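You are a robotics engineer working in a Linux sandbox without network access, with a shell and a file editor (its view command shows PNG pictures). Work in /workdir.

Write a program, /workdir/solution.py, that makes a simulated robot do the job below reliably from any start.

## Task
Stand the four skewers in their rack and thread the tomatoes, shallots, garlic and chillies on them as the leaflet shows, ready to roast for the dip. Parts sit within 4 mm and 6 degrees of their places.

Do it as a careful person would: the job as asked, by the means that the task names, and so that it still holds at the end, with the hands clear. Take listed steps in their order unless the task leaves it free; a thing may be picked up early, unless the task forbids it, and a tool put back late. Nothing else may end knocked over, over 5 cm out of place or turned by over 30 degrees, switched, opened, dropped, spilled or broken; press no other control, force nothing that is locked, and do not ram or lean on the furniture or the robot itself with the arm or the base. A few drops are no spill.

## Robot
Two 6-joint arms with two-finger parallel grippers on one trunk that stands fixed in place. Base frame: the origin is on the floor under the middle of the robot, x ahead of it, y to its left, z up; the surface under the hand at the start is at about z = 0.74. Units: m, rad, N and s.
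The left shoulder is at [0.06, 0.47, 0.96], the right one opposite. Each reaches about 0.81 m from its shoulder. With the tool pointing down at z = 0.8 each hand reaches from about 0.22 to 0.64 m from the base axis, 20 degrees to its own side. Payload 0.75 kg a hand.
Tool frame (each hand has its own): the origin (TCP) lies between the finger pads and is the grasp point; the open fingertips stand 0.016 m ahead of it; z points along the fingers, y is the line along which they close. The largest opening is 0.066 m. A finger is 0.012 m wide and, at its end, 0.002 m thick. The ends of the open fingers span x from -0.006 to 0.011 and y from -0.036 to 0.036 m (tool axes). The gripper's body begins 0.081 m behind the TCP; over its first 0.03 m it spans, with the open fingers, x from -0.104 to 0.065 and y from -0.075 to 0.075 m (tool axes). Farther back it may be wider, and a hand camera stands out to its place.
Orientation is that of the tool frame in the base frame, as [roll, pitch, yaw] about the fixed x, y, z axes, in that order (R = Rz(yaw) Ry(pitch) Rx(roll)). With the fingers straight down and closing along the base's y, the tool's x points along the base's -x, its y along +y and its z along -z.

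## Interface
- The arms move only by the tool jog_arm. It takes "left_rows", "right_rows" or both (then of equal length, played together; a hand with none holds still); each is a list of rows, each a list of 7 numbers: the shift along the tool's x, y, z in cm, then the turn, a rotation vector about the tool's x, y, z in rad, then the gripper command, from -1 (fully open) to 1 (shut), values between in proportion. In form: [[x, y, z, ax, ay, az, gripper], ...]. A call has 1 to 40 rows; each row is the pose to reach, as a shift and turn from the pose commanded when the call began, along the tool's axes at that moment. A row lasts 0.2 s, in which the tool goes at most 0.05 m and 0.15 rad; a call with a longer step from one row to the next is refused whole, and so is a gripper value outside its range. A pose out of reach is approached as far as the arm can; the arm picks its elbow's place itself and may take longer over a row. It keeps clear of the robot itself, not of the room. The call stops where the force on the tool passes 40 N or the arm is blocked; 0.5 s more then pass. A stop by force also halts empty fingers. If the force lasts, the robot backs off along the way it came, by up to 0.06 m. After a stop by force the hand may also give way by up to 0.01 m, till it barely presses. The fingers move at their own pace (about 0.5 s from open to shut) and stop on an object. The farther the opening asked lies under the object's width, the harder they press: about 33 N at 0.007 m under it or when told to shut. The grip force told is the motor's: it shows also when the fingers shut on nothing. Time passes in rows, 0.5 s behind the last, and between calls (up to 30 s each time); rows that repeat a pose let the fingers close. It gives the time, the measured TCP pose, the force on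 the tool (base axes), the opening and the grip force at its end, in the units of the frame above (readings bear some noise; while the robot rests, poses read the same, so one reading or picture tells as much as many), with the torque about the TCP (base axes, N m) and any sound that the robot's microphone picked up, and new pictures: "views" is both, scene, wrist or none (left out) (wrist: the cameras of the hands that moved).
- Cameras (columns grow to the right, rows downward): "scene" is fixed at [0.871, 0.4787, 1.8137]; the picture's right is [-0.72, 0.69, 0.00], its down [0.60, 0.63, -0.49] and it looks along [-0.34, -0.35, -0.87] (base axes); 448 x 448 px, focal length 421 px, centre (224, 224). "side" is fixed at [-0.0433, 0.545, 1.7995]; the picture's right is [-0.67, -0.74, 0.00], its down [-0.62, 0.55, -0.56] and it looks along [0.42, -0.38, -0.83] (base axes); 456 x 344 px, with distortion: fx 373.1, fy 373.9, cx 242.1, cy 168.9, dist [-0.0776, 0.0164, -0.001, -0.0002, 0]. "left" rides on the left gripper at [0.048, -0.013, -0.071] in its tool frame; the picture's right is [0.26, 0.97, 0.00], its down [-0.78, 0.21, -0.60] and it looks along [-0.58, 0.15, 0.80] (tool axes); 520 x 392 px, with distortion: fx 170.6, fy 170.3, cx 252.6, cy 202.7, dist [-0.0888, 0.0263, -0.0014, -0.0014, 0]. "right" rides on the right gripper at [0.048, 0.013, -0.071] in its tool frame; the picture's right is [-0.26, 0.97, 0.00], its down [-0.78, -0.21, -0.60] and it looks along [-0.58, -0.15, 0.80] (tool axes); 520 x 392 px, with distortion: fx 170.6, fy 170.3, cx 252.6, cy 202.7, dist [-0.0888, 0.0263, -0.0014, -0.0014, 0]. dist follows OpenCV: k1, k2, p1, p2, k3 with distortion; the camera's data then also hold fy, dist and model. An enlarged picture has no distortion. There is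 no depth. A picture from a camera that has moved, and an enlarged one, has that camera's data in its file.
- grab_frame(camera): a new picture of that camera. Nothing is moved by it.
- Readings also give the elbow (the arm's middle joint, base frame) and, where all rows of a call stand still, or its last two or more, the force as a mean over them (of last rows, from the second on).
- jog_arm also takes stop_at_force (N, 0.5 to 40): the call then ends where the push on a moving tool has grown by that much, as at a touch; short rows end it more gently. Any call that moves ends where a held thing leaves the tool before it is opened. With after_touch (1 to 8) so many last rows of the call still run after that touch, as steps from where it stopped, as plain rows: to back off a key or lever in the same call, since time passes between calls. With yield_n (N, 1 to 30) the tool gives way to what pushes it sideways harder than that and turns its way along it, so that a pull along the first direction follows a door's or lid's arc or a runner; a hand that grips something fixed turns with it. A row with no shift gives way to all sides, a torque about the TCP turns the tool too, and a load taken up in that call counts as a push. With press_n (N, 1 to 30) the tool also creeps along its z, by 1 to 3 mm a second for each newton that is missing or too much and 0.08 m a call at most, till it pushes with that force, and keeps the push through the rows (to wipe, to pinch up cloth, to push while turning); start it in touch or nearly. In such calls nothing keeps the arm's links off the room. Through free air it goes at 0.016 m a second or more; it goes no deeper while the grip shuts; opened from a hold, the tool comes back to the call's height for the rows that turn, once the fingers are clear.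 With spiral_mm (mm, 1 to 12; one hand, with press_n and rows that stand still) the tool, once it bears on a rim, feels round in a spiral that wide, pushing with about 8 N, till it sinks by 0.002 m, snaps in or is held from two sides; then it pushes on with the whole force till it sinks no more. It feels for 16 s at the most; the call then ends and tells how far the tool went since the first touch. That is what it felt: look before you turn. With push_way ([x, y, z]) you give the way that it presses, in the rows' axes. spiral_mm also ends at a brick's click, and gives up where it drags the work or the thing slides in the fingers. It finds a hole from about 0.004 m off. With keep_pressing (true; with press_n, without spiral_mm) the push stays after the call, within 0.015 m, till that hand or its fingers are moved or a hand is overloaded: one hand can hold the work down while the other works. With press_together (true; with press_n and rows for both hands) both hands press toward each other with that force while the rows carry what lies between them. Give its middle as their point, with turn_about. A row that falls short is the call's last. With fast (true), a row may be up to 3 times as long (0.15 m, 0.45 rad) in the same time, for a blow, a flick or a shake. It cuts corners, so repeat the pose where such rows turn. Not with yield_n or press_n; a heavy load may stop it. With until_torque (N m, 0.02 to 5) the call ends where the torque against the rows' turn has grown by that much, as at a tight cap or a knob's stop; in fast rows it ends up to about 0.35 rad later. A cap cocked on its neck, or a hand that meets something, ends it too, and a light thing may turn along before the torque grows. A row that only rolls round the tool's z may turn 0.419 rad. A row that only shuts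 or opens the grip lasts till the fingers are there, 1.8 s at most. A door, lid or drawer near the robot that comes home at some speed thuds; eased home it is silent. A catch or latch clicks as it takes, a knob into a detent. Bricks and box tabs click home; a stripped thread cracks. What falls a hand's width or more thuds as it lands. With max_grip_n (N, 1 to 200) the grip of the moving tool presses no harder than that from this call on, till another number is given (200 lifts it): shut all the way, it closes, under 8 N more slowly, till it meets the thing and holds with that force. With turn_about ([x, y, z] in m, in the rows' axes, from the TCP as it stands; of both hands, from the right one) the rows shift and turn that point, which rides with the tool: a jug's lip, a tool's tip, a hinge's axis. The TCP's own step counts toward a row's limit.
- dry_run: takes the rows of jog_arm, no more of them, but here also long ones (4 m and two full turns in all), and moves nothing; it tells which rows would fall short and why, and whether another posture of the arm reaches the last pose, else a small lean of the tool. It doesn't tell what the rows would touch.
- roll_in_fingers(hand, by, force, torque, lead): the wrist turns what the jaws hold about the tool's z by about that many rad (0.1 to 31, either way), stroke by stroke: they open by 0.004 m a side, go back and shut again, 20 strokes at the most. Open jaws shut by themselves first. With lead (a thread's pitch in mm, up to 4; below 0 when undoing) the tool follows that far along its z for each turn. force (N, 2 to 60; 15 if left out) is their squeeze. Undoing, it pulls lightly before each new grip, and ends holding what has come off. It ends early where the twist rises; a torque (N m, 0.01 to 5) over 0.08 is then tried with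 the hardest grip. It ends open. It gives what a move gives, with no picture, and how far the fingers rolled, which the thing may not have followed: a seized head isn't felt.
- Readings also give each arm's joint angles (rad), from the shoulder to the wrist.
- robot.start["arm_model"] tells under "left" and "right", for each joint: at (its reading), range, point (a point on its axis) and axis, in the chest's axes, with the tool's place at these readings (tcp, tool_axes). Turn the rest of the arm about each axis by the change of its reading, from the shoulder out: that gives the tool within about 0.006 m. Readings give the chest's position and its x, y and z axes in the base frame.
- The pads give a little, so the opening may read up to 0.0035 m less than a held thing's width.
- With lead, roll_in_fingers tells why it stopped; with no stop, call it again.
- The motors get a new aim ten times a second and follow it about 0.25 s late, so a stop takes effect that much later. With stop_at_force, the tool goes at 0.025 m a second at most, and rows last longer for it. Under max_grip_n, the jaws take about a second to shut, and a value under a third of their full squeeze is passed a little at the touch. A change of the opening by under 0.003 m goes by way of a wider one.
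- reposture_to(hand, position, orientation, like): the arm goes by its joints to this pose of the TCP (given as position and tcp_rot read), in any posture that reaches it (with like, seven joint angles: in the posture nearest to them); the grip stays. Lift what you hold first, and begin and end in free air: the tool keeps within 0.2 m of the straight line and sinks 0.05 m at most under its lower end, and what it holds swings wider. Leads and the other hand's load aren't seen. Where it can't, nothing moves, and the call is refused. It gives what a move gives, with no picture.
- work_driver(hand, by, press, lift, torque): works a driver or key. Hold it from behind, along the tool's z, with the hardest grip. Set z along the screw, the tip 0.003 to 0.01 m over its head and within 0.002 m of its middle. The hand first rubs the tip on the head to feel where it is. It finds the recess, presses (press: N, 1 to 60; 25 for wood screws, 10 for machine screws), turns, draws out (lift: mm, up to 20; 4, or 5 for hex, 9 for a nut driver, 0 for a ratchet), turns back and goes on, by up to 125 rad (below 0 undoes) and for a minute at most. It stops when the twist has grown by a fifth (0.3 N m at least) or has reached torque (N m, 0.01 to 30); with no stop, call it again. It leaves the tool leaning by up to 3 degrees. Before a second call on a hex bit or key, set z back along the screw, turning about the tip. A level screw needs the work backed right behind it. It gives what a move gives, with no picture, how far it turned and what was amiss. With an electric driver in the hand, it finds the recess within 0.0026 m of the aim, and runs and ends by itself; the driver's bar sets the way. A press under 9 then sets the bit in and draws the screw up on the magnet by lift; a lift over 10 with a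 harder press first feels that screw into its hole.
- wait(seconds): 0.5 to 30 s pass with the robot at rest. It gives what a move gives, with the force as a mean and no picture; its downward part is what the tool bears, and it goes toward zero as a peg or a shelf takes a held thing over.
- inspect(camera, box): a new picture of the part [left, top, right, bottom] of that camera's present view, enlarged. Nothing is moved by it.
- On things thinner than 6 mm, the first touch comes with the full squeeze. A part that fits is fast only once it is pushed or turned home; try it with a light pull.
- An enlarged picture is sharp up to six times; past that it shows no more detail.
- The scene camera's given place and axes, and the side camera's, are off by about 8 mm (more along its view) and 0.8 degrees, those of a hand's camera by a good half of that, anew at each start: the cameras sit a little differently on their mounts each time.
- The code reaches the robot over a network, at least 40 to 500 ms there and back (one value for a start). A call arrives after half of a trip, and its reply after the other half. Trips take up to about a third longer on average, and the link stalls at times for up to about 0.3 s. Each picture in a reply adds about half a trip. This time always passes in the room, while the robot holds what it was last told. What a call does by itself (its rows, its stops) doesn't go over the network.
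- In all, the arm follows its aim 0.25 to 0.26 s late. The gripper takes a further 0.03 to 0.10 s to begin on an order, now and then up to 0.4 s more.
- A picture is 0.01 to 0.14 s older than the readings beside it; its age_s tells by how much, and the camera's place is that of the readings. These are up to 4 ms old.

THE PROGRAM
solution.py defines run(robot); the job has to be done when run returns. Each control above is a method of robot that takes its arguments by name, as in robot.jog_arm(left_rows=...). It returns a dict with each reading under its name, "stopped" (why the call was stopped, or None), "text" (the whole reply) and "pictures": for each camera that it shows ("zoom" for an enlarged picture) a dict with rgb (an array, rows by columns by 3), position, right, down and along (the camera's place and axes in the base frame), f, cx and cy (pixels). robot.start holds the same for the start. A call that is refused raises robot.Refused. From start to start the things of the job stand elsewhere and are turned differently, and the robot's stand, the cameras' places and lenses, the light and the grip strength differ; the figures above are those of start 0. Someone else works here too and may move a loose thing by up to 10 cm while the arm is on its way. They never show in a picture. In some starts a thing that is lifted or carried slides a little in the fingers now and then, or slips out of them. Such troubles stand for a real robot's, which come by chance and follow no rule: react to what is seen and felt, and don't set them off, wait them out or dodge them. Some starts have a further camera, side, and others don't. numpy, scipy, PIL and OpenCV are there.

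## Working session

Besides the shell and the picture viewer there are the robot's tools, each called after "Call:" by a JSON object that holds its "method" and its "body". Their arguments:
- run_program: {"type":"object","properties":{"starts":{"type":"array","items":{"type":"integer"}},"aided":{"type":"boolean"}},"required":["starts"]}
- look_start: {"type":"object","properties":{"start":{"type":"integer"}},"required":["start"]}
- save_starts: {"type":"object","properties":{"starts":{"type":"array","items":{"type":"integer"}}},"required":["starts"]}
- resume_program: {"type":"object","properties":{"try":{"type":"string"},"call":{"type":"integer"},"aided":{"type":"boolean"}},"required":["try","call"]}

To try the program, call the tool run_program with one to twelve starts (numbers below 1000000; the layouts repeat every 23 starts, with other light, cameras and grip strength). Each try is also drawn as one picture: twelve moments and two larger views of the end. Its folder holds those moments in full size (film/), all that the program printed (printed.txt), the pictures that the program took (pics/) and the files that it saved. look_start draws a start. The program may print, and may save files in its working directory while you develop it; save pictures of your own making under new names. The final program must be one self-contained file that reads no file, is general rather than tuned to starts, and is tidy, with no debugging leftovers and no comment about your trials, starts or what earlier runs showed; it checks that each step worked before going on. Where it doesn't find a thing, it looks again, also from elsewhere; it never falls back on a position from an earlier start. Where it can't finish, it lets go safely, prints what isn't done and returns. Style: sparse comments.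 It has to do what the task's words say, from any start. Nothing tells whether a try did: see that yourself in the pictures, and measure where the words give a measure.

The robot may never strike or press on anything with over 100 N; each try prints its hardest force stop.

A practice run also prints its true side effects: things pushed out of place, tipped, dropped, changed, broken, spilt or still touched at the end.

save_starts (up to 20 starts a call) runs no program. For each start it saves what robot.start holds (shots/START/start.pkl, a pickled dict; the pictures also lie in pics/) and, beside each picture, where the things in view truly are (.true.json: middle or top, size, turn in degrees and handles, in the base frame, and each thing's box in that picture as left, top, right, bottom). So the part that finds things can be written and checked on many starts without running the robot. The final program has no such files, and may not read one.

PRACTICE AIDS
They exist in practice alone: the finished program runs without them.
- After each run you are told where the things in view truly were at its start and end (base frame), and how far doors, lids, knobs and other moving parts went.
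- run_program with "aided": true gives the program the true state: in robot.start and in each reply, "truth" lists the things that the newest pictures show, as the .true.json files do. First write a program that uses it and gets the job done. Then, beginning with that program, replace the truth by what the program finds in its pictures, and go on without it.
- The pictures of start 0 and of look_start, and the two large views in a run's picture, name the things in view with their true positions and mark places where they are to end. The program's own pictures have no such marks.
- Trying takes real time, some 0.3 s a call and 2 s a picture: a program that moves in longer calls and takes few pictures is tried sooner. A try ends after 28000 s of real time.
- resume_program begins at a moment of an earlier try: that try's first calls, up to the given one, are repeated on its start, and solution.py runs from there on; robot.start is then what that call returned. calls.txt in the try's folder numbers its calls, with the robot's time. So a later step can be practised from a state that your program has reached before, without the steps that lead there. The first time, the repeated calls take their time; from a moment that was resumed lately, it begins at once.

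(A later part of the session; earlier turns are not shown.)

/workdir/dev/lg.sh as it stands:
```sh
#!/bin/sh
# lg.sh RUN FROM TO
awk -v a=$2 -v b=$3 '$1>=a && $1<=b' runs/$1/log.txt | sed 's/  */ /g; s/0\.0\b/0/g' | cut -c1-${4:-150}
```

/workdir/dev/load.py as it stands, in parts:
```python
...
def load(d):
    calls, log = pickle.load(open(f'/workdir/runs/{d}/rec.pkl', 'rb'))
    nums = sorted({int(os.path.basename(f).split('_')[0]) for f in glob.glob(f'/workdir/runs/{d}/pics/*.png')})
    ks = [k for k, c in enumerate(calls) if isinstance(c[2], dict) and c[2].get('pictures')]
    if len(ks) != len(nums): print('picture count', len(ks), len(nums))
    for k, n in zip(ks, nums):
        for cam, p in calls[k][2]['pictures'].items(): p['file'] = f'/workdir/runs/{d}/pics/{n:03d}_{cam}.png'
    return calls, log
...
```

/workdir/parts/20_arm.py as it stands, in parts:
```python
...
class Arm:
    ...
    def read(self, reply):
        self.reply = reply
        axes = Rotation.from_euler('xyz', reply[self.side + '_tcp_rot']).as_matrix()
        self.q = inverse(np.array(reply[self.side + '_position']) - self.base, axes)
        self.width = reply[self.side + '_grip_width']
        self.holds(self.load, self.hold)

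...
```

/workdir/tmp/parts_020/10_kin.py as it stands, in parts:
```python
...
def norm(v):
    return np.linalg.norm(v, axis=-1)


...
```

Call:
{"method": "run_program", "body": {"starts": [26,30,38,39,17,18,19,23,24,27,28,37], "aided": true}}

```text
start 26: the program ran to its end; ended at 1272 s after 853 calls; force stops 0; side effects: none; picture: runs/022_start26/film.png
truly, at the start (base frame, m): skewer rack middle [0.507, 0.031, 0.756], turned -90.0 degrees; skewer middle [0.519, -0.221, 0.826], turned -93.0 degrees; skewer middle [0.516, -0.281, 0.826], turned -93.0 degrees; skewer middle [0.513, -0.341, 0.826], turned -93.0 degrees; skewer middle [0.51, -0.401, 0.826], turned -93.0 degrees; small tomato middle [0.587, 0.385, 0.761], turned -38.0 degrees; small tomato middle [0.335, 0.344, 0.761], turned 33.0 degrees; small tomato middle [0.55, 0.262, 0.762], turned 116.0 degrees; small tomato middle [0.52, 0.52, 0.758], turned 45.0 degrees; shallot middle [0.429, 0.182, 0.753], turned -94.0 degrees; shallot middle [0.364, 0.184, 0.753], turned 5.0 degrees; shallot middle [0.721, 0.298, 0.753], turned 121.0 degrees; shallot middle [0.613, 0.068, 0.753], turned 122.0 degrees; garlic clove middle [0.332, 0.417, 0.753], turned 147.0 degrees; garlic clove middle [0.659, 0.455, 0.748], turned 177.0 degrees; garlic clove middle [0.416, 0.562, 0.748], turned 82.0 degrees
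truly, at the end (base frame, m): skewer rack middle [0.398, 0.045, 0.756], turned -134.0 degrees; skewer middle [0.373, 0.02, 0.829], turned -4.0 degrees; skewer middle [0.324, -0.03, 0.829], turned -98.0 degrees; skewer middle [0.422, 0.07, 0.829], turned -90.0 degrees; skewer middle [0.471, 0.121, 0.829], turned -64.0 degrees; small tomato middle [0.373, 0.02, 0.815], turned 142.0 degrees; small tomato middle [0.422, 0.07, 0.815], turned 33.0 degrees; small tomato middle [0.47, 0.121, 0.815], turned -113.0 degrees; small tomato middle [0.324, -0.031, 0.815], turned -73.0 degrees; shallot middle [0.324, -0.03, 0.845], turned -65.0 degrees; shallot middle [0.422, 0.071, 0.845], turned -63.0 degrees; shallot middle [0.374, 0.02, 0.845], turned 114.0 degrees; shallot middle [0.471, 0.12, 0.845], turned 116.0 degrees; garlic clove middle [0.374, 0.021, 0.867], turned -65.0 degrees; garlic clove middle [0.471, 0.12, 0.867], turned -64.0 degrees; garlic clove middle [0.422, 0.07, 0.867], turned -65.0 degrees
All four skewers are threaded.
troubles 3

start 30: the program ran to its end; ended at 1957 s after 1093 calls; force stops 0; side effects: none; picture: runs/022_start30/film.png
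truly, at the start (base frame, m): skewer rack middle [0.475, 0.12, 0.756], turned -173.0 degrees; skewer middle [0.582, -0.11, 0.826], turned -90.0 degrees; skewer middle [0.582, -0.17, 0.826], turned -90.0 degrees; skewer middle [0.582, -0.23, 0.826], turned -90.0 degrees; skewer middle [0.582, -0.29, 0.826], turned -90.0 degrees; small tomato middle [0.486, 0.599, 0.756], turned -3.0 degrees; small tomato middle [0.36, 0.496, 0.761], turned 26.0 degrees; small tomato middle [0.316, 0.425, 0.756], turned 165.0 degrees; small tomato middle [0.696, 0.3, 0.757], turned -129.0 degrees; shallot middle [0.633, 0.354, 0.758], turned 4.0 degrees; shallot middle [0.647, 0.422, 0.758], turned 88.0 degrees; shallot middle [0.544, 0.253, 0.753], turned -132.0 degrees; shallot middle [0.61, 0.256, 0.753], turned -92.0 degrees; garlic clove middle [0.442, 0.272, 0.748], turned 2.0 degrees; garlic clove middle [0.756, 0.616, 0.748], turned 75.0 degrees; garlic clove middle [0.575, 0.386, 0.753], turned -62.0 degrees
truly, at the end (base frame, m): skewer rack middle [0.469, 0.038, 0.756], turned -154.0 degrees; skewer middle [0.5, 0.054, 0.829], turned -40.0 degrees; skewer middle [0.564, 0.085, 0.829], turned -46.0 degrees; skewer middle [0.375, -0.008, 0.829], turned -71.0 degrees; skewer middle [0.438, 0.023, 0.829], turned 21.0 degrees; small tomato middle [0.5, 0.053, 0.815], turned -133.0 degrees; small tomato middle [0.376, -0.008, 0.815], turned 7.0 degrees; small tomato middle [0.437, 0.023, 0.815], turned -14.0 degrees; small tomato middle [0.563, 0.085, 0.815], turned 166.0 degrees; shallot middle [0.563, 0.085, 0.845], turned -87.0 degrees; shallot middle [0.376, -0.008, 0.845], turned 96.0 degrees; shallot middle [0.437, 0.023, 0.845], turned -81.0 degrees; shallot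 middle [0.5, 0.053, 0.845], turned -84.0 degrees; garlic clove middle [0.375, -0.009, 0.867], turned -84.0 degrees; garlic clove middle [0.563, 0.085, 0.867], turned -86.0 degrees; garlic clove middle [0.437, 0.023, 0.867], turned -85.0 degrees
All four skewers are threaded.
troubles 3

start 38: the program ran to its end; ended at 1312 s after 866 calls; force stops 0; side effects: none; picture: runs/022_start38/film.png
truly, at the start (base frame, m): skewer rack middle [0.477, -0.011, 0.756], turned -104.0 degrees; skewer middle [0.545, -0.237, 0.826], turned -92.0 degrees; skewer middle [0.543, -0.297, 0.826], turned -92.0 degrees; skewer middle [0.542, -0.357, 0.826], turned -92.0 degrees; skewer middle [0.54, -0.417, 0.826], turned -92.0 degrees; small tomato middle [0.348, 0.075, 0.756], turned 2.0 degrees; small tomato middle [0.6, 0.359, 0.761], turned -3.0 degrees; small tomato middle [0.581, 0.418, 0.761], turned -109.0 degrees; small tomato middle [0.33, 0.5, 0.756], turned -126.0 degrees; shallot middle [0.38, 0.218, 0.758], turned -64.0 degrees; shallot middle [0.563, 0.291, 0.758], turned -58.0 degrees; shallot middle [0.675, 0.185, 0.753], turned -150.0 degrees; shallot middle [0.505, 0.308, 0.758], turned 28.0 degrees; garlic clove middle [0.54, 0.522, 0.748], turned 86.0 degrees; garlic clove middle [0.287, 0.027, 0.748], turned 114.0 degrees; garlic clove middle [0.303, 0.227, 0.753], turned 74.0 degrees
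truly, at the end (base frame, m): skewer rack middle [0.395, 0.017, 0.756], turned -119.0 degrees; skewer middle [0.345, -0.076, 0.829], turned -97.0 degrees; skewer middle [0.378, -0.014, 0.829], turned -80.0 degrees; skewer middle [0.412, 0.048, 0.829], turned -81.0 degrees; skewer middle [0.445, 0.109, 0.829], turned -48.0 degrees; small tomato middle [0.379, -0.014, 0.815], turned 3.0 degrees; small tomato middle [0.411, 0.048, 0.815], turned 168.0 degrees; small tomato middle [0.344, -0.076, 0.815], turned -49.0 degrees; small tomato middle [0.445, 0.109, 0.815], turned 75.0 degrees; shallot middle [0.379, -0.014, 0.845], turned -47.0 degrees; shallot middle [0.344, -0.076, 0.845], turned -47.0 degrees; shallot middle [0.445, 0.109, 0.845], turned 133.0 degrees; shallot middle [0.412, 0.047, 0.845], turned -50.0 degrees; garlic clove middle [0.445, 0.108, 0.867], turned -49.0 degrees; garlic clove middle [0.345, -0.075, 0.867], turned -49.0 degrees; garlic clove middle [0.412, 0.048, 0.867], turned -50.0 degrees
All four skewers are threaded.
troubles 1

start 39: the program ran to its end; ended at 1334 s after 945 calls; force stops 0; side effects: none; picture: runs/022_start39/film.png
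truly, at the start (base frame, m): skewer rack middle [0.488, 0.135, 0.756], turned -95.0 degrees; skewer middle [0.522, -0.105, 0.826], turned -80.0 degrees; skewer middle [0.533, -0.164, 0.826], turned -80.0 degrees; skewer middle [0.543, -0.223, 0.826], turned -80.0 degrees; skewer middle [0.554, -0.282, 0.826], turned -80.0 degrees; small tomato middle [0.325, 0.447, 0.761], turned 113.0 degrees; small tomato middle [0.512, 0.641, 0.756], turned 84.0 degrees; small tomato middle [0.663, 0.463, 0.756], turned -145.0 degrees; small tomato middle [0.596, 0.279, 0.756], turned 175.0 degrees; shallot middle [0.381, 0.286, 0.753], turned 27.0 degrees; shallot middle [0.524, 0.582, 0.758], turned 59.0 degrees; shallot middle [0.621, 0.082, 0.753], turned 174.0 degrees; shallot middle [0.608, 0.146, 0.753], turned -136.0 degrees; garlic clove middle [0.3, 0.057, 0.748], turned -88.0 degrees; garlic clove middle [0.287, 0.271, 0.748], turned 16.0 degrees; garlic clove middle [0.583, 0.364, 0.753], turned 4.0 degrees
truly, at the end (base frame, m): skewer rack middle [0.38, 0.059, 0.756], turned -120.0 degrees; skewer middle [0.432, 0.15, 0.829], turned -24.0 degrees; skewer middle [0.397, 0.09, 0.829], turned 56.0 degrees; skewer middle [0.363, 0.029, 0.829], turned -15.0 degrees; skewer middle [0.328, -0.032, 0.829], turned -75.0 degrees; small tomato middle [0.363, 0.028, 0.815], turned -49.0 degrees; small tomato middle [0.398, 0.09, 0.815], turned -46.0 degrees; small tomato middle [0.328, -0.032, 0.815], turned -146.0 degrees; small tomato middle [0.433, 0.151, 0.815], turned 35.0 degrees; shallot middle [0.362, 0.029, 0.845], turned -48.0 degrees; shallot middle [0.327, -0.032, 0.845], turned 132.0 degrees; shallot middle [0.432, 0.15, 0.845], turned 131.0 degrees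; shallot middle [0.397, 0.089, 0.845], turned 131.0 degrees; garlic clove middle [0.398, 0.09, 0.867], turned -51.0 degrees; garlic clove middle [0.363, 0.029, 0.867], turned -51.0 degrees; garlic clove middle [0.432, 0.149, 0.867], turned -53.0 degrees
Not done: the chilli at place 1 is not seen to sit right
troubles 0

start 17: the program ran to its end; ended at 1212 s after 822 calls; force stops 0; side effects: none; picture: runs/022_start17/film.png
truly, at the start (base frame, m): skewer rack middle [0.442, 0.01, 0.756], turned 3.0 degrees; skewer middle [0.516, -0.146, 0.826], turned -93.0 degrees; skewer middle [0.513, -0.206, 0.826], turned -93.0 degrees; skewer middle [0.509, -0.266, 0.826], turned -93.0 degrees; skewer middle [0.506, -0.326, 0.826], turned -93.0 degrees; small tomato middle [0.767, 0.506, 0.756], turned -130.0 degrees; small tomato middle [0.362, 0.599, 0.756], turned -132.0 degrees; small tomato middle [0.584, 0.345, 0.761], turned 33.0 degrees; small tomato middle [0.581, 0.256, 0.756], turned -101.0 degrees; shallot middle [0.408, 0.41, 0.758], turned -12.0 degrees; shallot middle [0.691, 0.518, 0.753], turned 20.0 degrees; shallot middle [0.469, 0.259, 0.753], turned 173.0 degrees; shallot middle [0.507, 0.18, 0.753], turned -25.0 degrees; garlic clove middle [0.542, 0.128, 0.748], turned 14.0 degrees; garlic clove middle [0.657, 0.317, 0.748], turned -87.0 degrees; garlic clove middle [0.396, 0.513, 0.753], turned 88.0 degrees
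truly, at the end (base frame, m): skewer rack middle [0.389, 0.028, 0.756], turned 20.0 degrees; skewer middle [0.488, 0.063, 0.829], turned -11.0 degrees; skewer middle [0.357, 0.016, 0.829], turned 135.0 degrees; skewer middle [0.423, 0.04, 0.829], turned 7.0 degrees; skewer middle [0.291, -0.008, 0.829], turned -92.0 degrees; small tomato middle [0.489, 0.063, 0.815], turned 122.0 degrees; small tomato middle [0.423, 0.04, 0.815], turned -112.0 degrees; small tomato middle [0.358, 0.017, 0.815], turned 3.0 degrees; small tomato middle [0.29, -0.007, 0.815], turned 150.0 degrees; shallot middle [0.291, -0.007, 0.845], turned 90.0 degrees; shallot middle [0.489, 0.064, 0.845], turned -91.0 degrees; shallot middle [0.423, 0.04, 0.845], turned -89.0 degrees; shallot middle [0.357, 0.016, 0.845], turned 90.0 degrees; garlic clove middle [0.423, 0.04, 0.867], turned -91.0 degrees; garlic clove middle [0.488, 0.062, 0.867], turned -90.0 degrees; garlic clove middle [0.291, -0.008, 0.867], turned -91.0 degrees
Not done: the tomato at place 1 is not seen to sit right
troubles 1

start 18: the program ran to its end; ended at 1417 s after 920 calls; force stops 0; side effects: none; picture: runs/022_start18/film.png
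truly, at the start (base frame, m): skewer rack middle [0.504, 0.149, 0.756], turned 92.0 degrees; skewer middle [0.519, -0.06, 0.826], turned -89.0 degrees; skewer middle [0.52, -0.12, 0.826], turned -89.0 degrees; skewer middle [0.52, -0.18, 0.826], turned -89.0 degrees; skewer middle [0.521, -0.24, 0.826], turned -89.0 degrees; small tomato middle [0.428, 0.426, 0.761], turned 45.0 degrees; small tomato middle [0.364, 0.307, 0.756], turned -158.0 degrees; small tomato middle [0.445, 0.678, 0.756], turned -64.0 degrees; small tomato middle [0.6, 0.494, 0.761], turned 13.0 degrees; shallot middle [0.494, 0.46, 0.758], turned -105.0 degrees; shallot middle [0.291, 0.673, 0.753], turned -120.0 degrees; shallot middle [0.371, 0.224, 0.753], turned -103.0 degrees; shallot middle [0.43, 0.524, 0.758], turned 25.0 degrees; garlic clove middle [0.287, 0.252, 0.748], turned 175.0 degrees; garlic clove middle [0.629, 0.299, 0.748], turned -146.0 degrees; garlic clove middle [0.652, 0.379, 0.748], turned -52.0 degrees
truly, at the end (base frame, m): skewer rack middle [0.381, 0.128, 0.756], turned 122.0 degrees; skewer middle [0.326, 0.217, 0.829], turned -57.0 degrees; skewer middle [0.437, 0.039, 0.829], turned -49.0 degrees; skewer middle [0.399, 0.098, 0.829], turned -79.0 degrees; skewer middle [0.362, 0.158, 0.829], turned -46.0 degrees; small tomato middle [0.398, 0.099, 0.815], turned -145.0 degrees; small tomato middle [0.436, 0.039, 0.815], turned 167.0 degrees; small tomato middle [0.326, 0.217, 0.815], turned 180.0 degrees; small tomato middle [0.363, 0.157, 0.815], turned 3.0 degrees; shallot middle [0.436, 0.038, 0.845], turned 10.0 degrees; shallot middle [0.362, 0.157, 0.845], turned -170.0 degrees; shallot middle [0.399, 0.099, 0.845], turned -167.0 degrees;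 shallot middle [0.327, 0.217, 0.845], turned -167.0 degrees; garlic clove middle [0.4, 0.098, 0.867], turned 12.0 degrees; garlic clove middle [0.361, 0.157, 0.867], turned 12.0 degrees; garlic clove middle [0.437, 0.04, 0.867], turned 10.0 degrees
All four skewers are threaded.
troubles 2

start 19: the program ran to its end; ended at 1421 s after 869 calls; force stops 0; side effects: none; picture: runs/022_start19/film.png
truly, at the start (base frame, m): skewer rack middle [0.468, -0.017, 0.756], turned -96.0 degrees; skewer middle [0.533, -0.257, 0.826], turned -88.0 degrees; skewer middle [0.535, -0.317, 0.826], turned -88.0 degrees; skewer middle [0.537, -0.377, 0.826], turned -88.0 degrees; skewer middle [0.539, -0.437, 0.826], turned -88.0 degrees; small tomato middle [0.511, 0.47, 0.756], turned 148.0 degrees; small tomato middle [0.329, 0.381, 0.761], turned 94.0 degrees; small tomato middle [0.486, 0.301, 0.761], turned -132.0 degrees; small tomato middle [0.595, 0.211, 0.762], turned -132.0 degrees; shallot middle [0.465, 0.537, 0.753], turned 65.0 degrees; shallot middle [0.324, 0.143, 0.753], turned -155.0 degrees; shallot middle [0.4, 0.544, 0.753], turned -38.0 degrees; shallot middle [0.615, 0.093, 0.753], turned 38.0 degrees; garlic clove middle [0.573, 0.305, 0.753], turned -140.0 degrees; garlic clove middle [0.318, 0.045, 0.748], turned -80.0 degrees; garlic clove middle [0.726, 0.225, 0.748], turned -84.0 degrees
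truly, at the end (base frame, m): skewer rack middle [0.438, 0.017, 0.756], turned -100.0 degrees; skewer middle [0.457, 0.12, 0.829], turned -51.0 degrees; skewer middle [0.445, 0.052, 0.829], turned 73.0 degrees; skewer middle [0.432, -0.018, 0.829], turned 37.0 degrees; skewer middle [0.42, -0.087, 0.829], turned -86.0 degrees; small tomato middle [0.456, 0.12, 0.815], turned 18.0 degrees; small tomato middle [0.446, 0.052, 0.815], turned 34.0 degrees; small tomato middle [0.431, -0.018, 0.815], turned -142.0 degrees; small tomato middle [0.421, -0.086, 0.815], turned -49.0 degrees; shallot middle [0.432, -0.017, 0.845], turned -33.0 degrees; shallot middle [0.421, -0.086, 0.845], turned -31.0 degrees; shallot middle [0.445, 0.051, 0.845], turned 150.0 degrees; shallot middle [0.456, 0.12, 0.845], turned -30.0 degrees; garlic clove middle [0.457, 0.12, 0.867], turned -32.0 degrees; garlic clove middle [0.445, 0.051, 0.867], turned -32.0 degrees; garlic clove middle [0.433, -0.018, 0.867], turned -31.0 degrees
All four skewers are threaded.
troubles 0

start 23: the program ran to its end; ended at 1438 s after 805 calls; force stops 0; side effects: none; picture: runs/022_start23/film.png
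truly, at the start (base frame, m): skewer rack middle [0.518, 0.068, 0.756], turned 1.0 degrees; skewer middle [0.529, -0.174, 0.826], turned -93.0 degrees; skewer middle [0.526, -0.234, 0.826], turned -93.0 degrees; skewer middle [0.523, -0.294, 0.826], turned -93.0 degrees; skewer middle [0.52, -0.354, 0.826], turned -93.0 degrees; small tomato middle [0.355, 0.547, 0.756], turned 93.0 degrees; small tomato middle [0.614, 0.574, 0.756], turned -161.0 degrees; small tomato middle [0.583, 0.329, 0.761], turned 130.0 degrees; small tomato middle [0.472, 0.278, 0.761], turned -63.0 degrees; shallot middle [0.32, 0.465, 0.758], turned -168.0 degrees; shallot middle [0.336, 0.128, 0.753], turned 10.0 degrees; shallot middle [0.461, 0.433, 0.758], turned 179.0 degrees; shallot middle [0.308, 0.185, 0.753], turned -10.0 degrees; garlic clove middle [0.317, -0.044, 0.748], turned -136.0 degrees; garlic clove middle [0.669, 0.266, 0.748], turned -86.0 degrees; garlic clove middle [0.676, 0.403, 0.748], turned -43.0 degrees
truly, at the end (base frame, m): skewer rack middle [0.411, 0.043, 0.756], turned 4.0 degrees; skewer middle [0.517, 0.05, 0.829], turned -14.0 degrees; skewer middle [0.447, 0.045, 0.829], turned -22.0 degrees; skewer middle [0.377, 0.04, 0.829], turned -20.0 degrees; skewer middle [0.307, 0.036, 0.829], turned -89.0 degrees; small tomato middle [0.517, 0.049, 0.815], turned -77.0 degrees; small tomato middle [0.446, 0.046, 0.815], turned 159.0 degrees; small tomato middle [0.307, 0.036, 0.815], turned 80.0 degrees; small tomato middle [0.377, 0.041, 0.815], turned -94.0 degrees; shallot middle [0.517, 0.049, 0.845], turned 75.0 degrees; shallot middle [0.446, 0.046, 0.845], turned 76.0 degrees; shallot middle [0.307, 0.037, 0.845], turned 75.0 degrees; shallot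 middle [0.376, 0.04, 0.845], turned 75.0 degrees; garlic clove middle [0.307, 0.036, 0.867], turned -107.0 degrees; garlic clove middle [0.517, 0.049, 0.867], turned -108.0 degrees; garlic clove middle [0.447, 0.045, 0.867], turned -107.0 degrees
All four skewers are threaded.
troubles 1

start 24: the program ran to its end; ended at 1395 s after 885 calls; force stops 0; side effects: none; picture: runs/022_start24/film.png
truly, at the start (base frame, m): skewer rack middle [0.502, 0.091, 0.756], turned -97.0 degrees; skewer middle [0.516, -0.118, 0.826], turned -90.0 degrees; skewer middle [0.517, -0.178, 0.826], turned -90.0 degrees; skewer middle [0.517, -0.238, 0.826], turned -90.0 degrees; skewer middle [0.518, -0.298, 0.826], turned -90.0 degrees; small tomato middle [0.515, 0.444, 0.761], turned -94.0 degrees; small tomato middle [0.53, 0.643, 0.756], turned 142.0 degrees; small tomato middle [0.655, 0.134, 0.756], turned 173.0 degrees; small tomato middle [0.696, 0.424, 0.756], turned 124.0 degrees; shallot middle [0.553, 0.275, 0.753], turned 22.0 degrees; shallot middle [0.332, 0.619, 0.753], turned -176.0 degrees; shallot middle [0.552, 0.58, 0.753], turned -33.0 degrees; shallot middle [0.346, 0.441, 0.758], turned -75.0 degrees; garlic clove middle [0.271, 0.44, 0.748], turned 36.0 degrees; garlic clove middle [0.396, 0.495, 0.753], turned 120.0 degrees; garlic clove middle [0.294, 0.12, 0.748], turned -23.0 degrees
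truly, at the end (base frame, m): skewer rack middle [0.387, 0.048, 0.756], turned -141.0 degrees; skewer middle [0.469, 0.114, 0.829], turned 0.0 degrees; skewer middle [0.415, 0.07, 0.829], turned 50.0 degrees; skewer middle [0.306, -0.018, 0.829], turned -59.0 degrees; skewer middle [0.36, 0.026, 0.829], turned 41.0 degrees; small tomato middle [0.415, 0.07, 0.815], turned 75.0 degrees; small tomato middle [0.361, 0.026, 0.815], turned 122.0 degrees; small tomato middle [0.469, 0.114, 0.815], turned 73.0 degrees; small tomato middle [0.306, -0.017, 0.815], turned 94.0 degrees; shallot middle [0.415, 0.069, 0.845], turned -71.0 degrees; shallot middle [0.359, 0.026, 0.845], turned -69.0 degrees; shallot middle [0.305, -0.017, 0.845], turned -70.0 degrees; shallot middle [0.469, 0.113, 0.845], turned 110.0 degrees; garlic clove middle [0.469, 0.115, 0.867], turned -72.0 degrees; garlic clove middle [0.415, 0.069, 0.867], turned -72.0 degrees; garlic clove middle [0.307, -0.018, 0.867], turned -72.0 degrees
All four skewers are threaded.
troubles 3

start 27: the program ran to its end; ended at 1296 s after 835 calls; force stops 0; side effects: none; picture: runs/022_start27/film.png
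truly, at the start (base frame, m): skewer rack middle [0.474, 0.02, 0.756], turned -168.0 degrees; skewer middle [0.527, -0.18, 0.826], turned -90.0 degrees; skewer middle [0.527, -0.24, 0.826], turned -90.0 degrees; skewer middle [0.527, -0.3, 0.826], turned -90.0 degrees; skewer middle [0.527, -0.36, 0.826], turned -90.0 degrees; small tomato middle [0.402, 0.571, 0.756], turned 19.0 degrees; small tomato middle [0.545, 0.552, 0.756], turned 158.0 degrees; small tomato middle [0.43, 0.161, 0.756], turned 144.0 degrees; small tomato middle [0.727, 0.276, 0.756], turned 124.0 degrees; shallot middle [0.414, 0.422, 0.758], turned 48.0 degrees; shallot middle [0.477, 0.564, 0.753], turned -126.0 degrees; shallot middle [0.342, 0.146, 0.753], turned 155.0 degrees; shallot middle [0.619, 0.55, 0.753], turned -9.0 degrees; garlic clove middle [0.657, 0.131, 0.748], turned 101.0 degrees; garlic clove middle [0.359, 0.446, 0.753], turned -61.0 degrees; garlic clove middle [0.369, 0.287, 0.753], turned 73.0 degrees
truly, at the end (base frame, m): skewer rack middle [0.409, 0.064, 0.756], turned -155.0 degrees; skewer middle [0.441, 0.079, 0.829], turned 16.0 degrees; skewer middle [0.377, 0.05, 0.829], turned 19.0 degrees; skewer middle [0.314, 0.021, 0.829], turned -81.0 degrees; skewer middle [0.504, 0.108, 0.829], turned -48.0 degrees; small tomato middle [0.441, 0.079, 0.815], turned 85.0 degrees; small tomato middle [0.314, 0.021, 0.815], turned 148.0 degrees; small tomato middle [0.377, 0.05, 0.815], turned 155.0 degrees; small tomato middle [0.505, 0.107, 0.815], turned 37.0 degrees; shallot middle [0.441, 0.079, 0.845], turned 97.0 degrees; shallot middle [0.377, 0.05, 0.845], turned 95.0 degrees; shallot middle [0.503, 0.108, 0.845], turned 94.0 degrees; shallot middle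 [0.314, 0.021, 0.845], turned 95.0 degrees; garlic clove middle [0.505, 0.108, 0.867], turned -86.0 degrees; garlic clove middle [0.44, 0.078, 0.867], turned -86.0 degrees; garlic clove middle [0.377, 0.05, 0.867], turned -86.0 degrees
All four skewers are threaded.
troubles 1

start 28: the program ran to its end; ended at 1369 s after 929 calls; force stops 0; side effects: none; picture: runs/022_start28/film.png
truly, at the start (base frame, m): skewer rack middle [0.561, 0.021, 0.756], turned 9.0 degrees; skewer middle [0.572, -0.119, 0.826], turned -87.0 degrees; skewer middle [0.576, -0.179, 0.826], turned -87.0 degrees; skewer middle [0.579, -0.239, 0.826], turned -87.0 degrees; skewer middle [0.582, -0.299, 0.826], turned -87.0 degrees; small tomato middle [0.361, 0.248, 0.756], turned -7.0 degrees; small tomato middle [0.583, 0.581, 0.756], turned 70.0 degrees; small tomato middle [0.756, 0.346, 0.756], turned -88.0 degrees; small tomato middle [0.369, 0.575, 0.756], turned -114.0 degrees; shallot middle [0.525, 0.183, 0.753], turned -162.0 degrees; shallot middle [0.365, 0.179, 0.753], turned 171.0 degrees; shallot middle [0.667, 0.153, 0.753], turned -114.0 degrees; shallot middle [0.659, 0.331, 0.758], turned -3.0 degrees; garlic clove middle [0.468, 0.335, 0.753], turned 78.0 degrees; garlic clove middle [0.424, 0.179, 0.748], turned -140.0 degrees; garlic clove middle [0.444, 0.414, 0.753], turned 78.0 degrees
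truly, at the end (base frame, m): skewer rack middle [0.457, 0.042, 0.756], turned 26.0 degrees; skewer middle [0.426, 0.027, 0.829], turned 24.0 degrees; skewer middle [0.552, 0.088, 0.829], turned -41.0 degrees; skewer middle [0.488, 0.057, 0.829], turned -31.0 degrees; skewer middle [0.363, -0.004, 0.829], turned -79.0 degrees; small tomato middle [0.363, -0.004, 0.815], turned -57.0 degrees; small tomato middle [0.551, 0.087, 0.815], turned -100.0 degrees; small tomato middle [0.489, 0.056, 0.815], turned -118.0 degrees; small tomato middle [0.427, 0.026, 0.815], turned -24.0 degrees; shallot middle [0.427, 0.027, 0.845], turned -82.0 degrees; shallot middle [0.489, 0.058, 0.845], turned -85.0 degrees; shallot middle [0.363, -0.003, 0.845], turned -85.0 degrees; shallot middle [0.551, 0.087, 0.845], turned -80.0 degrees; garlic clove middle [0.363, -0.003, 0.867], turned -85.0 degrees; garlic clove middle [0.427, 0.026, 0.867], turned -86.0 degrees; garlic clove middle [0.488, 0.058, 0.867], turned -85.0 degrees
Not done: the shallot at place 2 is not seen to sit right
troubles 2

start 37: the program ran to its end; ended at 1573 s after 919 calls; force stops 0; side effects: none; picture: runs/022_start37/film.png
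truly, at the start (base frame, m): skewer rack middle [0.462, -0.002, 0.756], turned -89.0 degrees; skewer middle [0.521, -0.246, 0.826], turned -89.0 degrees; skewer middle [0.523, -0.306, 0.826], turned -89.0 degrees; skewer middle [0.524, -0.366, 0.826], turned -89.0 degrees; skewer middle [0.526, -0.426, 0.826], turned -89.0 degrees; small tomato middle [0.377, 0.538, 0.756], turned -26.0 degrees; small tomato middle [0.73, 0.365, 0.756], turned -137.0 degrees; small tomato middle [0.34, 0.381, 0.761], turned 3.0 degrees; small tomato middle [0.41, 0.213, 0.761], turned 23.0 degrees; shallot middle [0.563, 0.505, 0.753], turned 91.0 degrees; shallot middle [0.347, 0.299, 0.758], turned 95.0 degrees; shallot middle [0.631, 0.027, 0.753], turned 80.0 degrees; shallot middle [0.564, 0.004, 0.753], turned 149.0 degrees; garlic clove middle [0.362, 0.116, 0.748], turned 175.0 degrees; garlic clove middle [0.491, 0.509, 0.748], turned 140.0 degrees; garlic clove middle [0.483, 0.173, 0.748], turned -5.0 degrees
truly, at the end (base frame, m): skewer rack middle [0.411, 0.013, 0.756], turned -103.0 degrees; skewer middle [0.419, 0.048, 0.829], turned 63.0 degrees; skewer middle [0.402, -0.021, 0.829], turned 40.0 degrees; skewer middle [0.386, -0.089, 0.829], turned -81.0 degrees; skewer middle [0.435, 0.116, 0.829], turned -160.0 degrees; small tomato middle [0.434, 0.116, 0.815], turned 173.0 degrees; small tomato middle [0.386, -0.089, 0.815], turned -157.0 degrees; small tomato middle [0.403, -0.021, 0.815], turned 164.0 degrees; small tomato middle [0.418, 0.048, 0.815], turned 143.0 degrees; shallot middle [0.435, 0.115, 0.845], turned -33.0 degrees; shallot middle [0.418, 0.047, 0.845], turned -33.0 degrees; shallot middle [0.402, -0.021, 0.845], turned -33.0 degrees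; shallot middle [0.385, -0.089, 0.845], turned 148.0 degrees; garlic clove middle [0.435, 0.116, 0.867], turned -34.0 degrees; garlic clove middle [0.402, -0.02, 0.867], turned -35.0 degrees; garlic clove middle [0.42, 0.047, 0.867], turned -34.0 degrees
All four skewers are threaded.
troubles 1
```

```bash
cd /workdir; cp -r parts tmp/parts_022; for s in 26 30 38 39 17 18 19 23 24 27 28 37; do echo "== $s: $(grep -E 'TROUBLE' runs/022_start$s/log.txt | sed 's/TROUBLE //' | cut -c1-70 | tr '\n' ';')"; grep -E "review.*True" runs/022_start$s/log.txt | sed 's/  */ /g; s/review //; s/ True//' | tr '\n' ';'; echo; done
```

```text
== 26: 226 a tomato is not where it was;360 the fingers did not get down to the tomato;370 the fingers did not get down to the tomato;
352 tomato [-2.2 -3.2 0.5] 8.74e-09;
== 30: 553 the garlic was pushed askew as it went in;636 the garlic was pushed askew as it went in;668 the garlic was pushed askew as it went in;

== 38: 276 a tomato is not where it was;
379 shallot [0.7 3.6 0.4] -3.1;543 garlic [1.0 3.4 0.4] -1.7;
== 39: 
372 shallot [1.3 1.2 0.5] 5.7;428 shallot [3.1 4.6 0.5] 1.1;447 shallot [2.6 3.9 0.5] 0.449;500 shallot [2.2 2.7 0.4] 0.445;722 chilli [2.5 4.0 0.5] -0.219;872 chilli [1.8 2.8 0.5] -0.0117;892 chilli [2.4 2.5 0.6] 0.0464;913 chilli [2.3 2.5 0.6] 0.49;916 chilli [2.7 3.4 0.7] 0.0629;
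== 17: 578 a garlic is not where it was;
319 tomato [4.4 2.0 0.3] 1.65e-08;337 tomato [-3.3 -1.0 0.2] -2.44e-08;357 tomato [-4.0 -1.1 0.2] -1.64e-08;376 tomato [-3.4 -1.7 -0.1] -7.38e-09;
== 18: 371 the tomato was pushed askew as it went in;811 a chilli is not where it was;
549 shallot [2.1 -2.0 0.4] -5.2;
== 19: 
351 shallot [0.8 5.3 0.3] -0.698;368 shallot [0.1 3.4 0.3] 0.0295;498 shallot [0.3 -1.4 0.3] -5.3;
== 23: 559 the fingers did not get down to the garlic;

== 24: 338 the fingers did not get down to the tomato;349 the fingers did not get down to the tomato;790 the chilli moved as it was gripped;
330 tomato [3.2 1.2 0.2] -1.48e-08;567 garlic [-4.2 -4.3 0.4] -0.885;616 garlic [-2.5 -2.3 0.5] -0.464;
== 27: 308 a place is out of reach of the left hand;
306 tomato [3.3 2.1 0.3] 1.61e-08;490 shallot [4.0 1.7 0.4] -0.164;540 garlic [3.1 1.4 0.6] -0.46;
== 28: 286 the tomato moved as it was gripped;849 the chilli was pushed askew as it went in;
277 tomato [2.8 2.0 0.6] 1.1e-08;410 shallot [-1.1 -0.9 0.4] 6.9;462 shallot [-4.1 -3.8 0.5] 2.0;482 shallot [-3.5 -2.0 0.5] 1.8;501 shallot [-3.5 -1.7 0.5] 0.453;520 shallot [-3.6 -1.7 0.5] 0.782;896 chilli [-3.4 -2.6 1.1] -1.3;
== 37: 74 a chilli is not where it was;
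426 shallot [0.7 5.8 0.4] -0.5;773 chilli [0.7 3.4 0.3] 0.376;879 chilli [1.1 4.1 0.8] -0.349;
```

```bash
cd /workdir && for s in 39 17 28 37 24 19; do echo "== $s"; grep -B2 -E "review.*True" runs/022_start$s/log.txt | grep -v '^--' | sed 's/  */ /g; s/0\.0\b/0/g' | grep -v review | awk '/~rack/{printf "%s rack %s %s %s %s %s%s%s | ", $1,$3,$7,$8,$9,$10,$11,$12; next} {$1="";$2="";$5="";$6="";$7="";print}' | cut -c1-170; done
```

```text
== 39
372 rack 0.88/98 [-0.4 -0.3 0] [-0.10.10] |   shallot 0.99/80    [1.3 1.2 0.5] [-0.1 0.3 5.7] | vs true [-1 -2 0] yaw -2 tilt 0/0
428 rack 0.89/86 [-0.7 -1.7 0.2] [00-0.1] |   shallot 1.00/80    [3.1 4.6 0.5] [-0.1 0.2 1.1] | vs true [-2 -3 0] yaw -1 tilt 0/0
447 rack 0.88/87 [-1.1 -1.6 0.3] [000] |   shallot 1.00/80    [2.6 3.9 0.5] [0 0.3 0.6] | vs true [-1 -3 0] yaw -1 tilt 0/0
500 rack 0.95/101 [-1.8 -2.7 -0.5] [00-0.1] |   shallot 0.98/80    [2.2 2.7 0.4] [0 0.4 0.4] | vs true [ 0 -3 0] yaw -2 tilt 0/0
722 rack 0.90/95 [-2.3 -2.5 -0.2] [00.10] |   chilli 0.90/90    [2.5 4.0 0.5] [-0.9 0.6 -0.2]
872 rack 0.94/84 [-2.5 -2.5 -0.9] [-0.10.10] |   chilli 0.92/90    [1.8 2.8 0.5] [-0.6 0.4 0.2]
892 rack 0.92/94 [-0.3 0.2 0.2] [000] |   chilli 0.93/90    [2.4 2.5 0.6] [-0.9 0.5 0.1]
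913 rack 0.93/94 [-0.2 0.1 -0.1] [-0.10.10] |   chilli 0.87/90    [2.3 2.5 0.6] [-0.6 0.4 0.5]
916 rack 0.82/103 [0.2 0.7 -0.1] [000] |   chilli 0.88/88    [2.7 3.4 0.7] [-0.5 0.5 -0.1]
== 17
319 rack 0.94/106 [-2.0 -1.1 -1.7] [0-0.10.3] |   tomato 0.96/80    [4.4 2.0 0.3] [-0.1 0.4 0] | vs true [-4 0 -1] yaw -0 tilt 0/0
337 rack 0.82/125 [4.7 1.5 0] [000] |   tomato 0.99/80    [-3.3 -1.0 0.2] [0.2 0.2 0] | vs true [-5 0 0] yaw -0 tilt 0/0
357 rack 0.88/105 [0.2 -0.4 0.4] [000] |   tomato 0.98/80    [-4.0 -1.1 0.2] [0.1 0.2 0] | vs true [-6 0 0] yaw -0 tilt 0/0
376 rack 0.88/109 [0.3 0.1 0.1] [000.1] |   tomato 0.89/80    [-3.4 -1.7 -0.1] [0.4 0.3 0] | vs true [-5 0 0] yaw -0 tilt 1/0
== 28
277 rack 0.86/101 [-2.6 0.7 0.6] [0.1-0.20.3] |   tomato 0.96/80    [2.8 2.0 0.6] [0.2 -0.1 0] | vs true [ 1 -3 -2] yaw -0 tilt 0/0
410 rack 0.94/84 [0.3 -0.4 0.1] [0.1-0.10.1] |   shallot 1.00/80    [-1.1 -0.9 0.4] [0.2 -0.3 6.9] | vs true [ 1 -2 -2] yaw -1 tilt 0/0
462 rack 0.88/103 [1.3 0.4 0] [0.1-0.30] |   shallot 1.00/80    [-4.1 -3.8 0.5] [0.4 -0.3 2.0] | vs true [ 0 -3 -2] yaw -2 tilt 0/0
482 rack 0.86/104 [1.1 0.5 0] [0.1-0.30] |   shallot 1.00/80    [-3.5 -2.0 0.5] [0.3 -0.2 1.9] | vs true [ 1 -3 -2] yaw -1 tilt 0/0
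501 rack 0.87/97 [0.2 0.1 0] [0.1-0.30] |   shallot 1.00/80    [-3.5 -1.7 0.5] [0.4 -0.2 0.5] | vs true [ 0 -3 -3] yaw 0 tilt 0/0
520 rack 0.92/91 [0.2 0.2 0.1] [0.1-0.30] |   shallot 1.00/80    [-3.6 -1.7 0.5] [0.3 -0.2 0.8] | vs true [ 0 -3 -3] yaw 0 tilt 0/0
896 rack 0.87/101 [2.3 1.4 -0.5] [0.1-0.20] |   chilli 0.89/89    [-3.4 -2.6 1.1] [-0.1 0.3 0.2]
== 37
426 rack 0.95/82 [-0.9 -4.0 -0.2] [0.100.1] |   shallot 0.99/80    [0.7 5.8 0.4] [-0.1 0 -0.5] | vs true [6 2 0] yaw -0 tilt 0/0
773 rack 0.89/106 [-0.1 -0.7 0.5] [0.10-0.1] |   chilli 0.90/91    [0.7 3.4 0.3] [-1.0 -0.3 0.4]
879 rack 0.88/85 [-1.6 -3.4 -0.2] [0.10-0.1] |   chilli 0.91/91    [1.1 4.1 0.8] [-0.7 0.4 -0.3]
== 24
330 rack 0.87/123 [-2.2 0.2 -0.5] [0.1-0.20] |   tomato 0.95/80    [3.2 1.2 0.2] [0.3 -0.3 0] | vs true [-1 -3 -2] yaw -0 tilt 0/0
567 rack 0.88/103 [4.2 4.8 -0.3] [0.1-0.10] |   garlic 0.99/80    [-4.2 -4.3 0.4] [0.1 0.1 -0.9]
616 rack 0.95/105 [1.4 2.0 -0.2] [000.1] |   garlic 0.98/80    [-2.5 -2.3 0.5] [0 0.1 -0.5] | vs true [ 0 -1 -2] yaw 0 tilt 0/0
== 19
351 rack 0.94/80 [-0.9 -4.2 0.1] [0.10-0.1] |   shallot 0.98/80    [0.8 5.3 0.3] [0.1 -0.3 -0.7] | vs true [-7 -3 -2] yaw -1 tilt 0/0
368 rack 0.89/83 [0.4 -0.1 0.3] [0.100] |   shallot 1.00/80    [0.1 3.4 0.3] [0 -0.4 0] | vs true [-6 -3 -2] yaw -1 tilt 0/0
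498 rack 0.94/89 [-1.8 0.3 -0.3] [0.100] |   shallot 1.00/80    [0.3 -1.4 0.3] [0.2 -0.1 -5.3] | vs true [-8 -2 -2] yaw 2 tilt 0/0
```

```bash
cd /workdir && cat > tmp/t53.py <<'EOF'
import sys; sys.path.insert(0,'/workdir/dev')
from load import *
import glob,numpy as np
for d in sorted(glob.glob('runs/0[12][92]_*')):
    d=d[5:]
    if d[:3] not in ('019','022'): continue
    calls,log=load(d); spans=[]; 
    for k,c in enumerate(calls):
        if not isinstance(c[2],dict) or not c[2].get('truth'): continue
        tr=c[2]['truth']; rack=[t for t in tr if 'rack' in t['name']]
        if not rack: continue
        r=rack[0]; a=np.radians(r['yaw']); u=np.array([np.cos(a),np.sin(a)])
        socks=np.array(r['centre'][:2])+np.array([-.105,-.035,.035,.105])[:,None]*u
        for t in tr:
            if t['name']=='skewer' and abs(t['centre'][2]-0.829)<0.003:
                dd=np.linalg.norm(socks-t['centre'][:2],axis=1)
                if dd.min()<0.02 and t['tilt']>=3:
                    by=[b for b in c[1].get('_by',[]) if b in('seat','enter','release','review','take','stand_skewer','travel','draw_rack')]
                    if spans and spans[-1][2]==dd.argmin() and k-spans[-1][1]<=3: spans[-1][1]=k; spans[-1][4]=by[:1]
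                    else: spans.append([k,k,dd.argmin(),by[:1],by[:1],t['tilt']])
    print(d,' '.join('%d-%d(%s>%s %d)'%(a,b,''.join(x)[:4],''.join(y)[:4],t) for a,b,s,x,y,t in spans if b-a>6), '| short',sum(b-a<=6 for a,b,*_ in spans))
EOF
python3 tmp/t53.py | cut -c1-200
```

```text
019_start10  | short 0
019_start11  | short 1
019_start12  | short 0
019_start13  | short 2
019_start15  | short 1
019_start16  | short 4
019_start2  | short 1
019_start3  | short 0
019_start6  | short 0
019_start7  | short 0
019_start8  | short 0
019_start9  | short 1
022_start17  | short 1
022_start18  | short 1
022_start19  | short 0
022_start23  | short 0
022_start24  | short 2
022_start26  | short 0
022_start27  | short 1
022_start28  | short 2
022_start30 667-701(ente>seat 5) | short 0
022_start37  | short 1
022_start38  | short 1
022_start39  | short 0
```

```bash
cd /workdir && dev/lg.sh 022_start30 530 556 170 | grep -v "~rack"; echo; dev/lg.sh 022_start30 620 637 170| grep -v "~rack"; echo; dev/lg.sh 022_start30 655 669 170| grep -v "~rack"; echo;  dev/lg.sh 022_start18 356 372 170| grep -v "~rack"; echo;  dev/lg.sh 022_start28 832 850 170| grep -v "~rack"
```

```text
531 ~spot garlic 0.98/80 (1.0 1.0) x1.002 [-0.5 1.3 0.6] [-0.1 0 0.6]
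535 shut 1.2 19.2 21.9 [1.2 0.8 1.5]
536 ~grasp garlic 0.97/62 (1.0 1.0) x0.978 [0 0.2 -0.2] [-2.4 0.6 -5.4]
543 ~skewer 0.94/128 (0.9) x1.000 [1.1 1.2 -1.1] [0.3 -0.2 0] | vs true [ 8 -4 -2] yaw 0 tilt 0/0
545 ~load garlic 0.95/62 (1.0 1.0) x0.981 [0.5 0 -1.0] [-0.7 -3.9 -2.3]
548 ~load garlic 0.89/61 (0.9 1.0) x0.980 [0.4 0 -0.6] [-1.0 0.7 -1.2]
550 ~load garlic 0.95/63 (1.0 0.9) x0.978 [0.3 0 -0.1] [0.2 2.2 -0.3]
550 aimed [0.3 1.0 -0.3]
553 ~load garlic 0.95/37 (0.9 1.0) x0.977 [-1.2 0 -0.3] [-0.1 23.4 1.9]
553 entered [1.0 -0.9 3.2] 7.4
553 TROUBLE the garlic was pushed askew as it went in

622 shut -0.443 19.4 21.9 [0.1 1.2 -0]
623 ~grasp garlic 0.88/60 (0.9 1.0) x0.997 [-0.1 0.5 0] [-0.2 1.1 0.2] | vs true [8 0 0] yaw 1 tilt 1/0
630 ~skewer 0.96/128 (1.0) x1.000 [0 0.8 -1.4] [0.1 -0.2 0] | vs true [ 9 -3 -2] yaw 0 tilt 0/0
632 ~load garlic 0.98/60 (1.0 1.0) x0.998 [-0.3 0.1 -0.4] [0 1.8 -0.4] | vs true [ 6 -1 0] yaw 2 tilt 2/1
634 ~load garlic 0.88/60 (0.8 1.0) x0.998 [0.1 0 -0.2] [-0.4 0.4 -0.4] | vs true [ 6 -1 0] yaw 2 tilt 1/1
634 aimed [-0.2 -0.5 3.4]
636 ~load garlic 0.95/37 (0.9 1.0) x0.997 [-1.2 0.1 1.4] [1.3 22.5 0] | vs true [ 8 -2 -1] yaw 0 tilt 23/23
636 entered [-0.1 -0.8 2.8] 7.8
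636 TROUBLE the garlic was pushed askew as it went in

660 ~skewer 0.95/128 (0.9) x1.000 [1.4 0.2 -1.2] [0.3 0 0] | vs true [ 9 -3 -3] yaw -0 tilt 0/0
662 ~load garlic 0.98/61 (1.0 1.0) x0.981 [0.6 0.1 -0.2] [1.0 2.0 2.5] | vs true [ 8 -1 3] yaw 3 tilt 2/1
665 ~load garlic 0.98/61 (1.0 1.0) x0.980 [0.1 -0.1 -0.1] [0.7 0.3 0.7] | vs true [ 6 -1 1] yaw 2 tilt 0/3
665 aimed [0.41 0.0391 0.0222]
668 ~load garlic 0.76/37 (0.8 1.0) x0.979 [-1.2 -0.1 2.3] [2.4 19.3 -4.3] | vs true [ 6 -2 0] yaw -1 tilt 21/31
668 entered [-0.7 1.5 -4.5] 7.8
668 TROUBLE the garlic was pushed askew as it went in

360 ~skewer 0.85/188 (0.9 0.8) x1.000 [0 0.7 -1.3] [-0.5 0.1 0] | vs true [-1 2 -2] yaw 0 tilt 1/0
362 ~load tomato 1.00/63 (1.0 1.0) x0.988 [0 -0.1 0.2] [0.1 0.9 -0.1] | vs true [-4 0 0] yaw -0 tilt 1/2
368 ~load tomato 1.00/63 (1.0 1.0) x0.988 [0 0 0.2] [0.2 0.1 -0.1] | vs true [-3 1 1] yaw -0 tilt 0/0
368 aimed [0.8 0.5 1.9]
371 ~load tomato 0.84/43 (0.8 1.0) x0.988 [-0.6 -0.2 0.2] [-2.2 31.7 0.8] | vs true [-3 -1 0] yaw -0 tilt 31/32
371 entered [1.4 -0.9 5.0] 9.0
371 TROUBLE the tomato was pushed askew as it went in

834 shut -0.73 15.8 17.7 [-1.1 -0.3 -1.1]
835 ~grasp chilli 0.99/58 (1.0 1.0) x1.011 [-0.1 1.1 -0.3] [0.9 0.2 -3.2]
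842 ~skewer 0.80/128 (0.8) x1.000 [-0.6 0.1 -2.5] [-0.1 1.3 0] | vs true [ 2 -1 -3] yaw -0 tilt 1/0
844 ~load chilli 0.95/57 (0.9 1.0) x1.009 [-0.1 -0.3 0.3] [-0.3 0.1 1.3]
846 ~load chilli 0.96/57 (1.0 1.0) x1.010 [-0.1 -0.1 0.2] [-0.2 0 0.2]
846 aimed [-0.717 0.233 0.938]
849 ~load chilli 0.49/55 (0.5 1.0) x1.010 [-1.9 -0.5 6.9] [7.5 46.8 -0.2]
849 entered [0.4 0.8 5.2] inf
849 TROUBLE the chilli was pushed askew as it went in
```

```bash
cd /workdir && cat > tmp/t54.py <<'EOF'
import sys; sys.path.insert(0,'/workdir/dev')
from load import *
import glob,numpy as np,re
from scipy.spatial.transform import Rotation as R
rows=[]
for d in sorted(glob.glob('runs/%s_*'%sys.argv[1])):
    d=d[5:]; calls,log=load(d); L=open('runs/%s/log.txt'%d).read().split('\n')
    for i,l in enumerate(L):
        if ' aimed ' not in l or 'load skewer' in L[i-1]: continue
        k=int(l.split()[0]); kind=L[i-1].split()[2]; rep=calls[k][2]; side=calls[k][1]['camera']
        j=max(j for j in range(k) if calls[j][0]=='jog_arm'); st=calls[j][2]
        tr=rep.get('truth') or st['truth']; p=np.array(st[side+'_position']); ax=R.from_euler('xyz',st[side+'_tcp_rot']).as_matrix()
        ps=[t for t in tr if kind in t['name'] and np.linalg.norm(t['centre']-p)<0.05]
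        if not ps: continue
        pc=min(ps,key=lambda t:np.linalg.norm(t['centre']-p))
        sk=min([t for t in tr if t['name']=='skewer'],key=lambda t:np.linalg.norm((t['centre']-p)[:2]))
        est=np.array([float(x) for x in l.split('[')[1].split(']')[0].split()])
        half={'tomato':16.5,'shallot':13.5,'garlic':8.5}[kind]
        true=(np.array(pc['centre'])-sk['centre'])*1000-[0,0,81+half+7]
        err=true-est
        y=ax[:,1]*[1,1,0]; y/=np.linalg.norm(y); f=np.cross(y,[0,0,1])
        sight=ax@np.array([-0.56,0,0.83]); ang=np.degrees(np.arctan2(sight@f,-sight[2]))
        nxt=[x for x in L[i+1:i+5] if 'entered' in x]
        rows.append((int(d.split('start')[1]),k,side=='right',half,ang,err@f,err@y,err[2],true@f,true@y,'pushed' in ' '.join(L[i+1:i+5])))
A=np.array(rows,float); np.save('tmp/aim_%s.npy'%sys.argv[1],A); np.set_printoptions(precision=1,suppress=True,linewidth=150)
print(len(A),'err fwd,side,z mean',A[:,5:8].mean(0),'sd',A[:,5:8].std(0),'true sd',A[:,8:10].std(0))
for s in np.unique(A[:,0]):
    B=A[A[:,0]==s]; print(int(s),len(B),'right',int(B[:,2].sum()),'sight',B[:,4].mean().round(),'mean',B[:,5:8].mean(0),'sd',B[:,5:8].std(0))
for lo,hi in ((-90,-25),(-25,-10),(-10,5),(5,90)):
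    B=A[(A[:,4]>lo)&(A[:,4]<=hi)]; print(lo,hi,len(B),B[:,5:8].mean(0),B[:,5:8].std(0), np.corrcoef(B[:,5],B[:,7])[0,1].round(2) if len(B)>3 else '')
print(A[(np.hypot(A[:,8],A[:,9])>3)|(A[:,10]>0)])
EOF
python3 tmp/t54.py 022
```

```text
135 err fwd,side,z mean [ 0.4  0.1 -0.4] sd [0.8 0.6 1. ] true sd [1.  0.8]
17 11 right 0 sight 36.0 mean [ 0.1 -0.  -0.3] sd [0.6 0.4 0.9]
18 12 right 2 sight 39.0 mean [ 0.7 -0.2 -0.6] sd [0.8 0.5 0.8]
19 11 right 1 sight 54.0 mean [ 0.3  0.1 -0.1] sd [0.6 0.5 0.6]
23 11 right 0 sight 39.0 mean [ 0.3  0.  -0.3] sd [0.8 0.4 1.1]
24 11 right 0 sight 37.0 mean [ 0.6  0.1 -0.9] sd [0.3 0.3 1.1]
26 11 right 1 sight 42.0 mean [ 0.7  0.2 -0.7] sd [0.4 0.5 0.5]
27 11 right 0 sight 35.0 mean [-0.1 -0.2  0.4] sd [0.6 0.3 0.7]
28 11 right 0 sight 43.0 mean [ 0.5  0.3 -0.6] sd [0.6 0.6 1. ]
30 13 right 1 sight 50.0 mean [ 1.   0.4 -1.2] sd [1.2 1.  1.1]
37 11 right 2 sight 40.0 mean [-0. -0. -0.] sd [0.7 0.5 1. ]
38 11 right 1 sight 45.0 mean [0.7 0.1 0.2] sd [0.8 0.4 0.9]
39 11 right 0 sight 38.0 mean [ 0.2  0.1 -0. ] sd [0.6 0.5 0.6]
-90 -25 0 [nan nan nan] [nan nan nan] 
-25 -10 0 [nan nan nan] [nan nan nan] 
-10 5 0 [nan nan nan] [nan nan nan] 
5 90 135 [ 0.4  0.1 -0.4] [0.8 0.6 1. ] -0.46
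[[ 18.  368.    1.   16.5  56.2   2.4  -1.2  -2.4   3.2  -1.7   1. ]
 [ 30.  634.    0.    8.5  72.6   2.6   2.   -1.9   3.1   1.8   1. ]
 [ 30.  665.    0.    8.5  64.3   3.5   1.9  -3.5   3.5   2.4   1. ]]/workdir/tmp/t54.py:30: RuntimeWarning: Mean of empty slice.
  B=A[(A[:,4]>lo)&(A[:,4]<=hi)]; print(lo,hi,len(B),B[:,5:8].mean(0),B[:,5:8].std(0), np.corrcoef(B[:,5],B[:,7])[0,1].round(2) if len(B)>3 else '')
numpy/_core/_methods.py:136: RuntimeWarning: invalid value encountered in divide
  ret = um.true_divide(
numpy/_core/_methods.py:222: RuntimeWarning: Degrees of freedom <= 0 for slice
  ret = _var(a, axis=axis, dtype=dtype, out=out, ddof=ddof,
numpy/_core/_methods.py:180: RuntimeWarning: invalid value encountered in divide
  arrmean = um.true_divide(arrmean, div, out=arrmean,
numpy/_core/_methods.py:211: RuntimeWarning: invalid value encountered in divide
  ret = um.true_divide(
```

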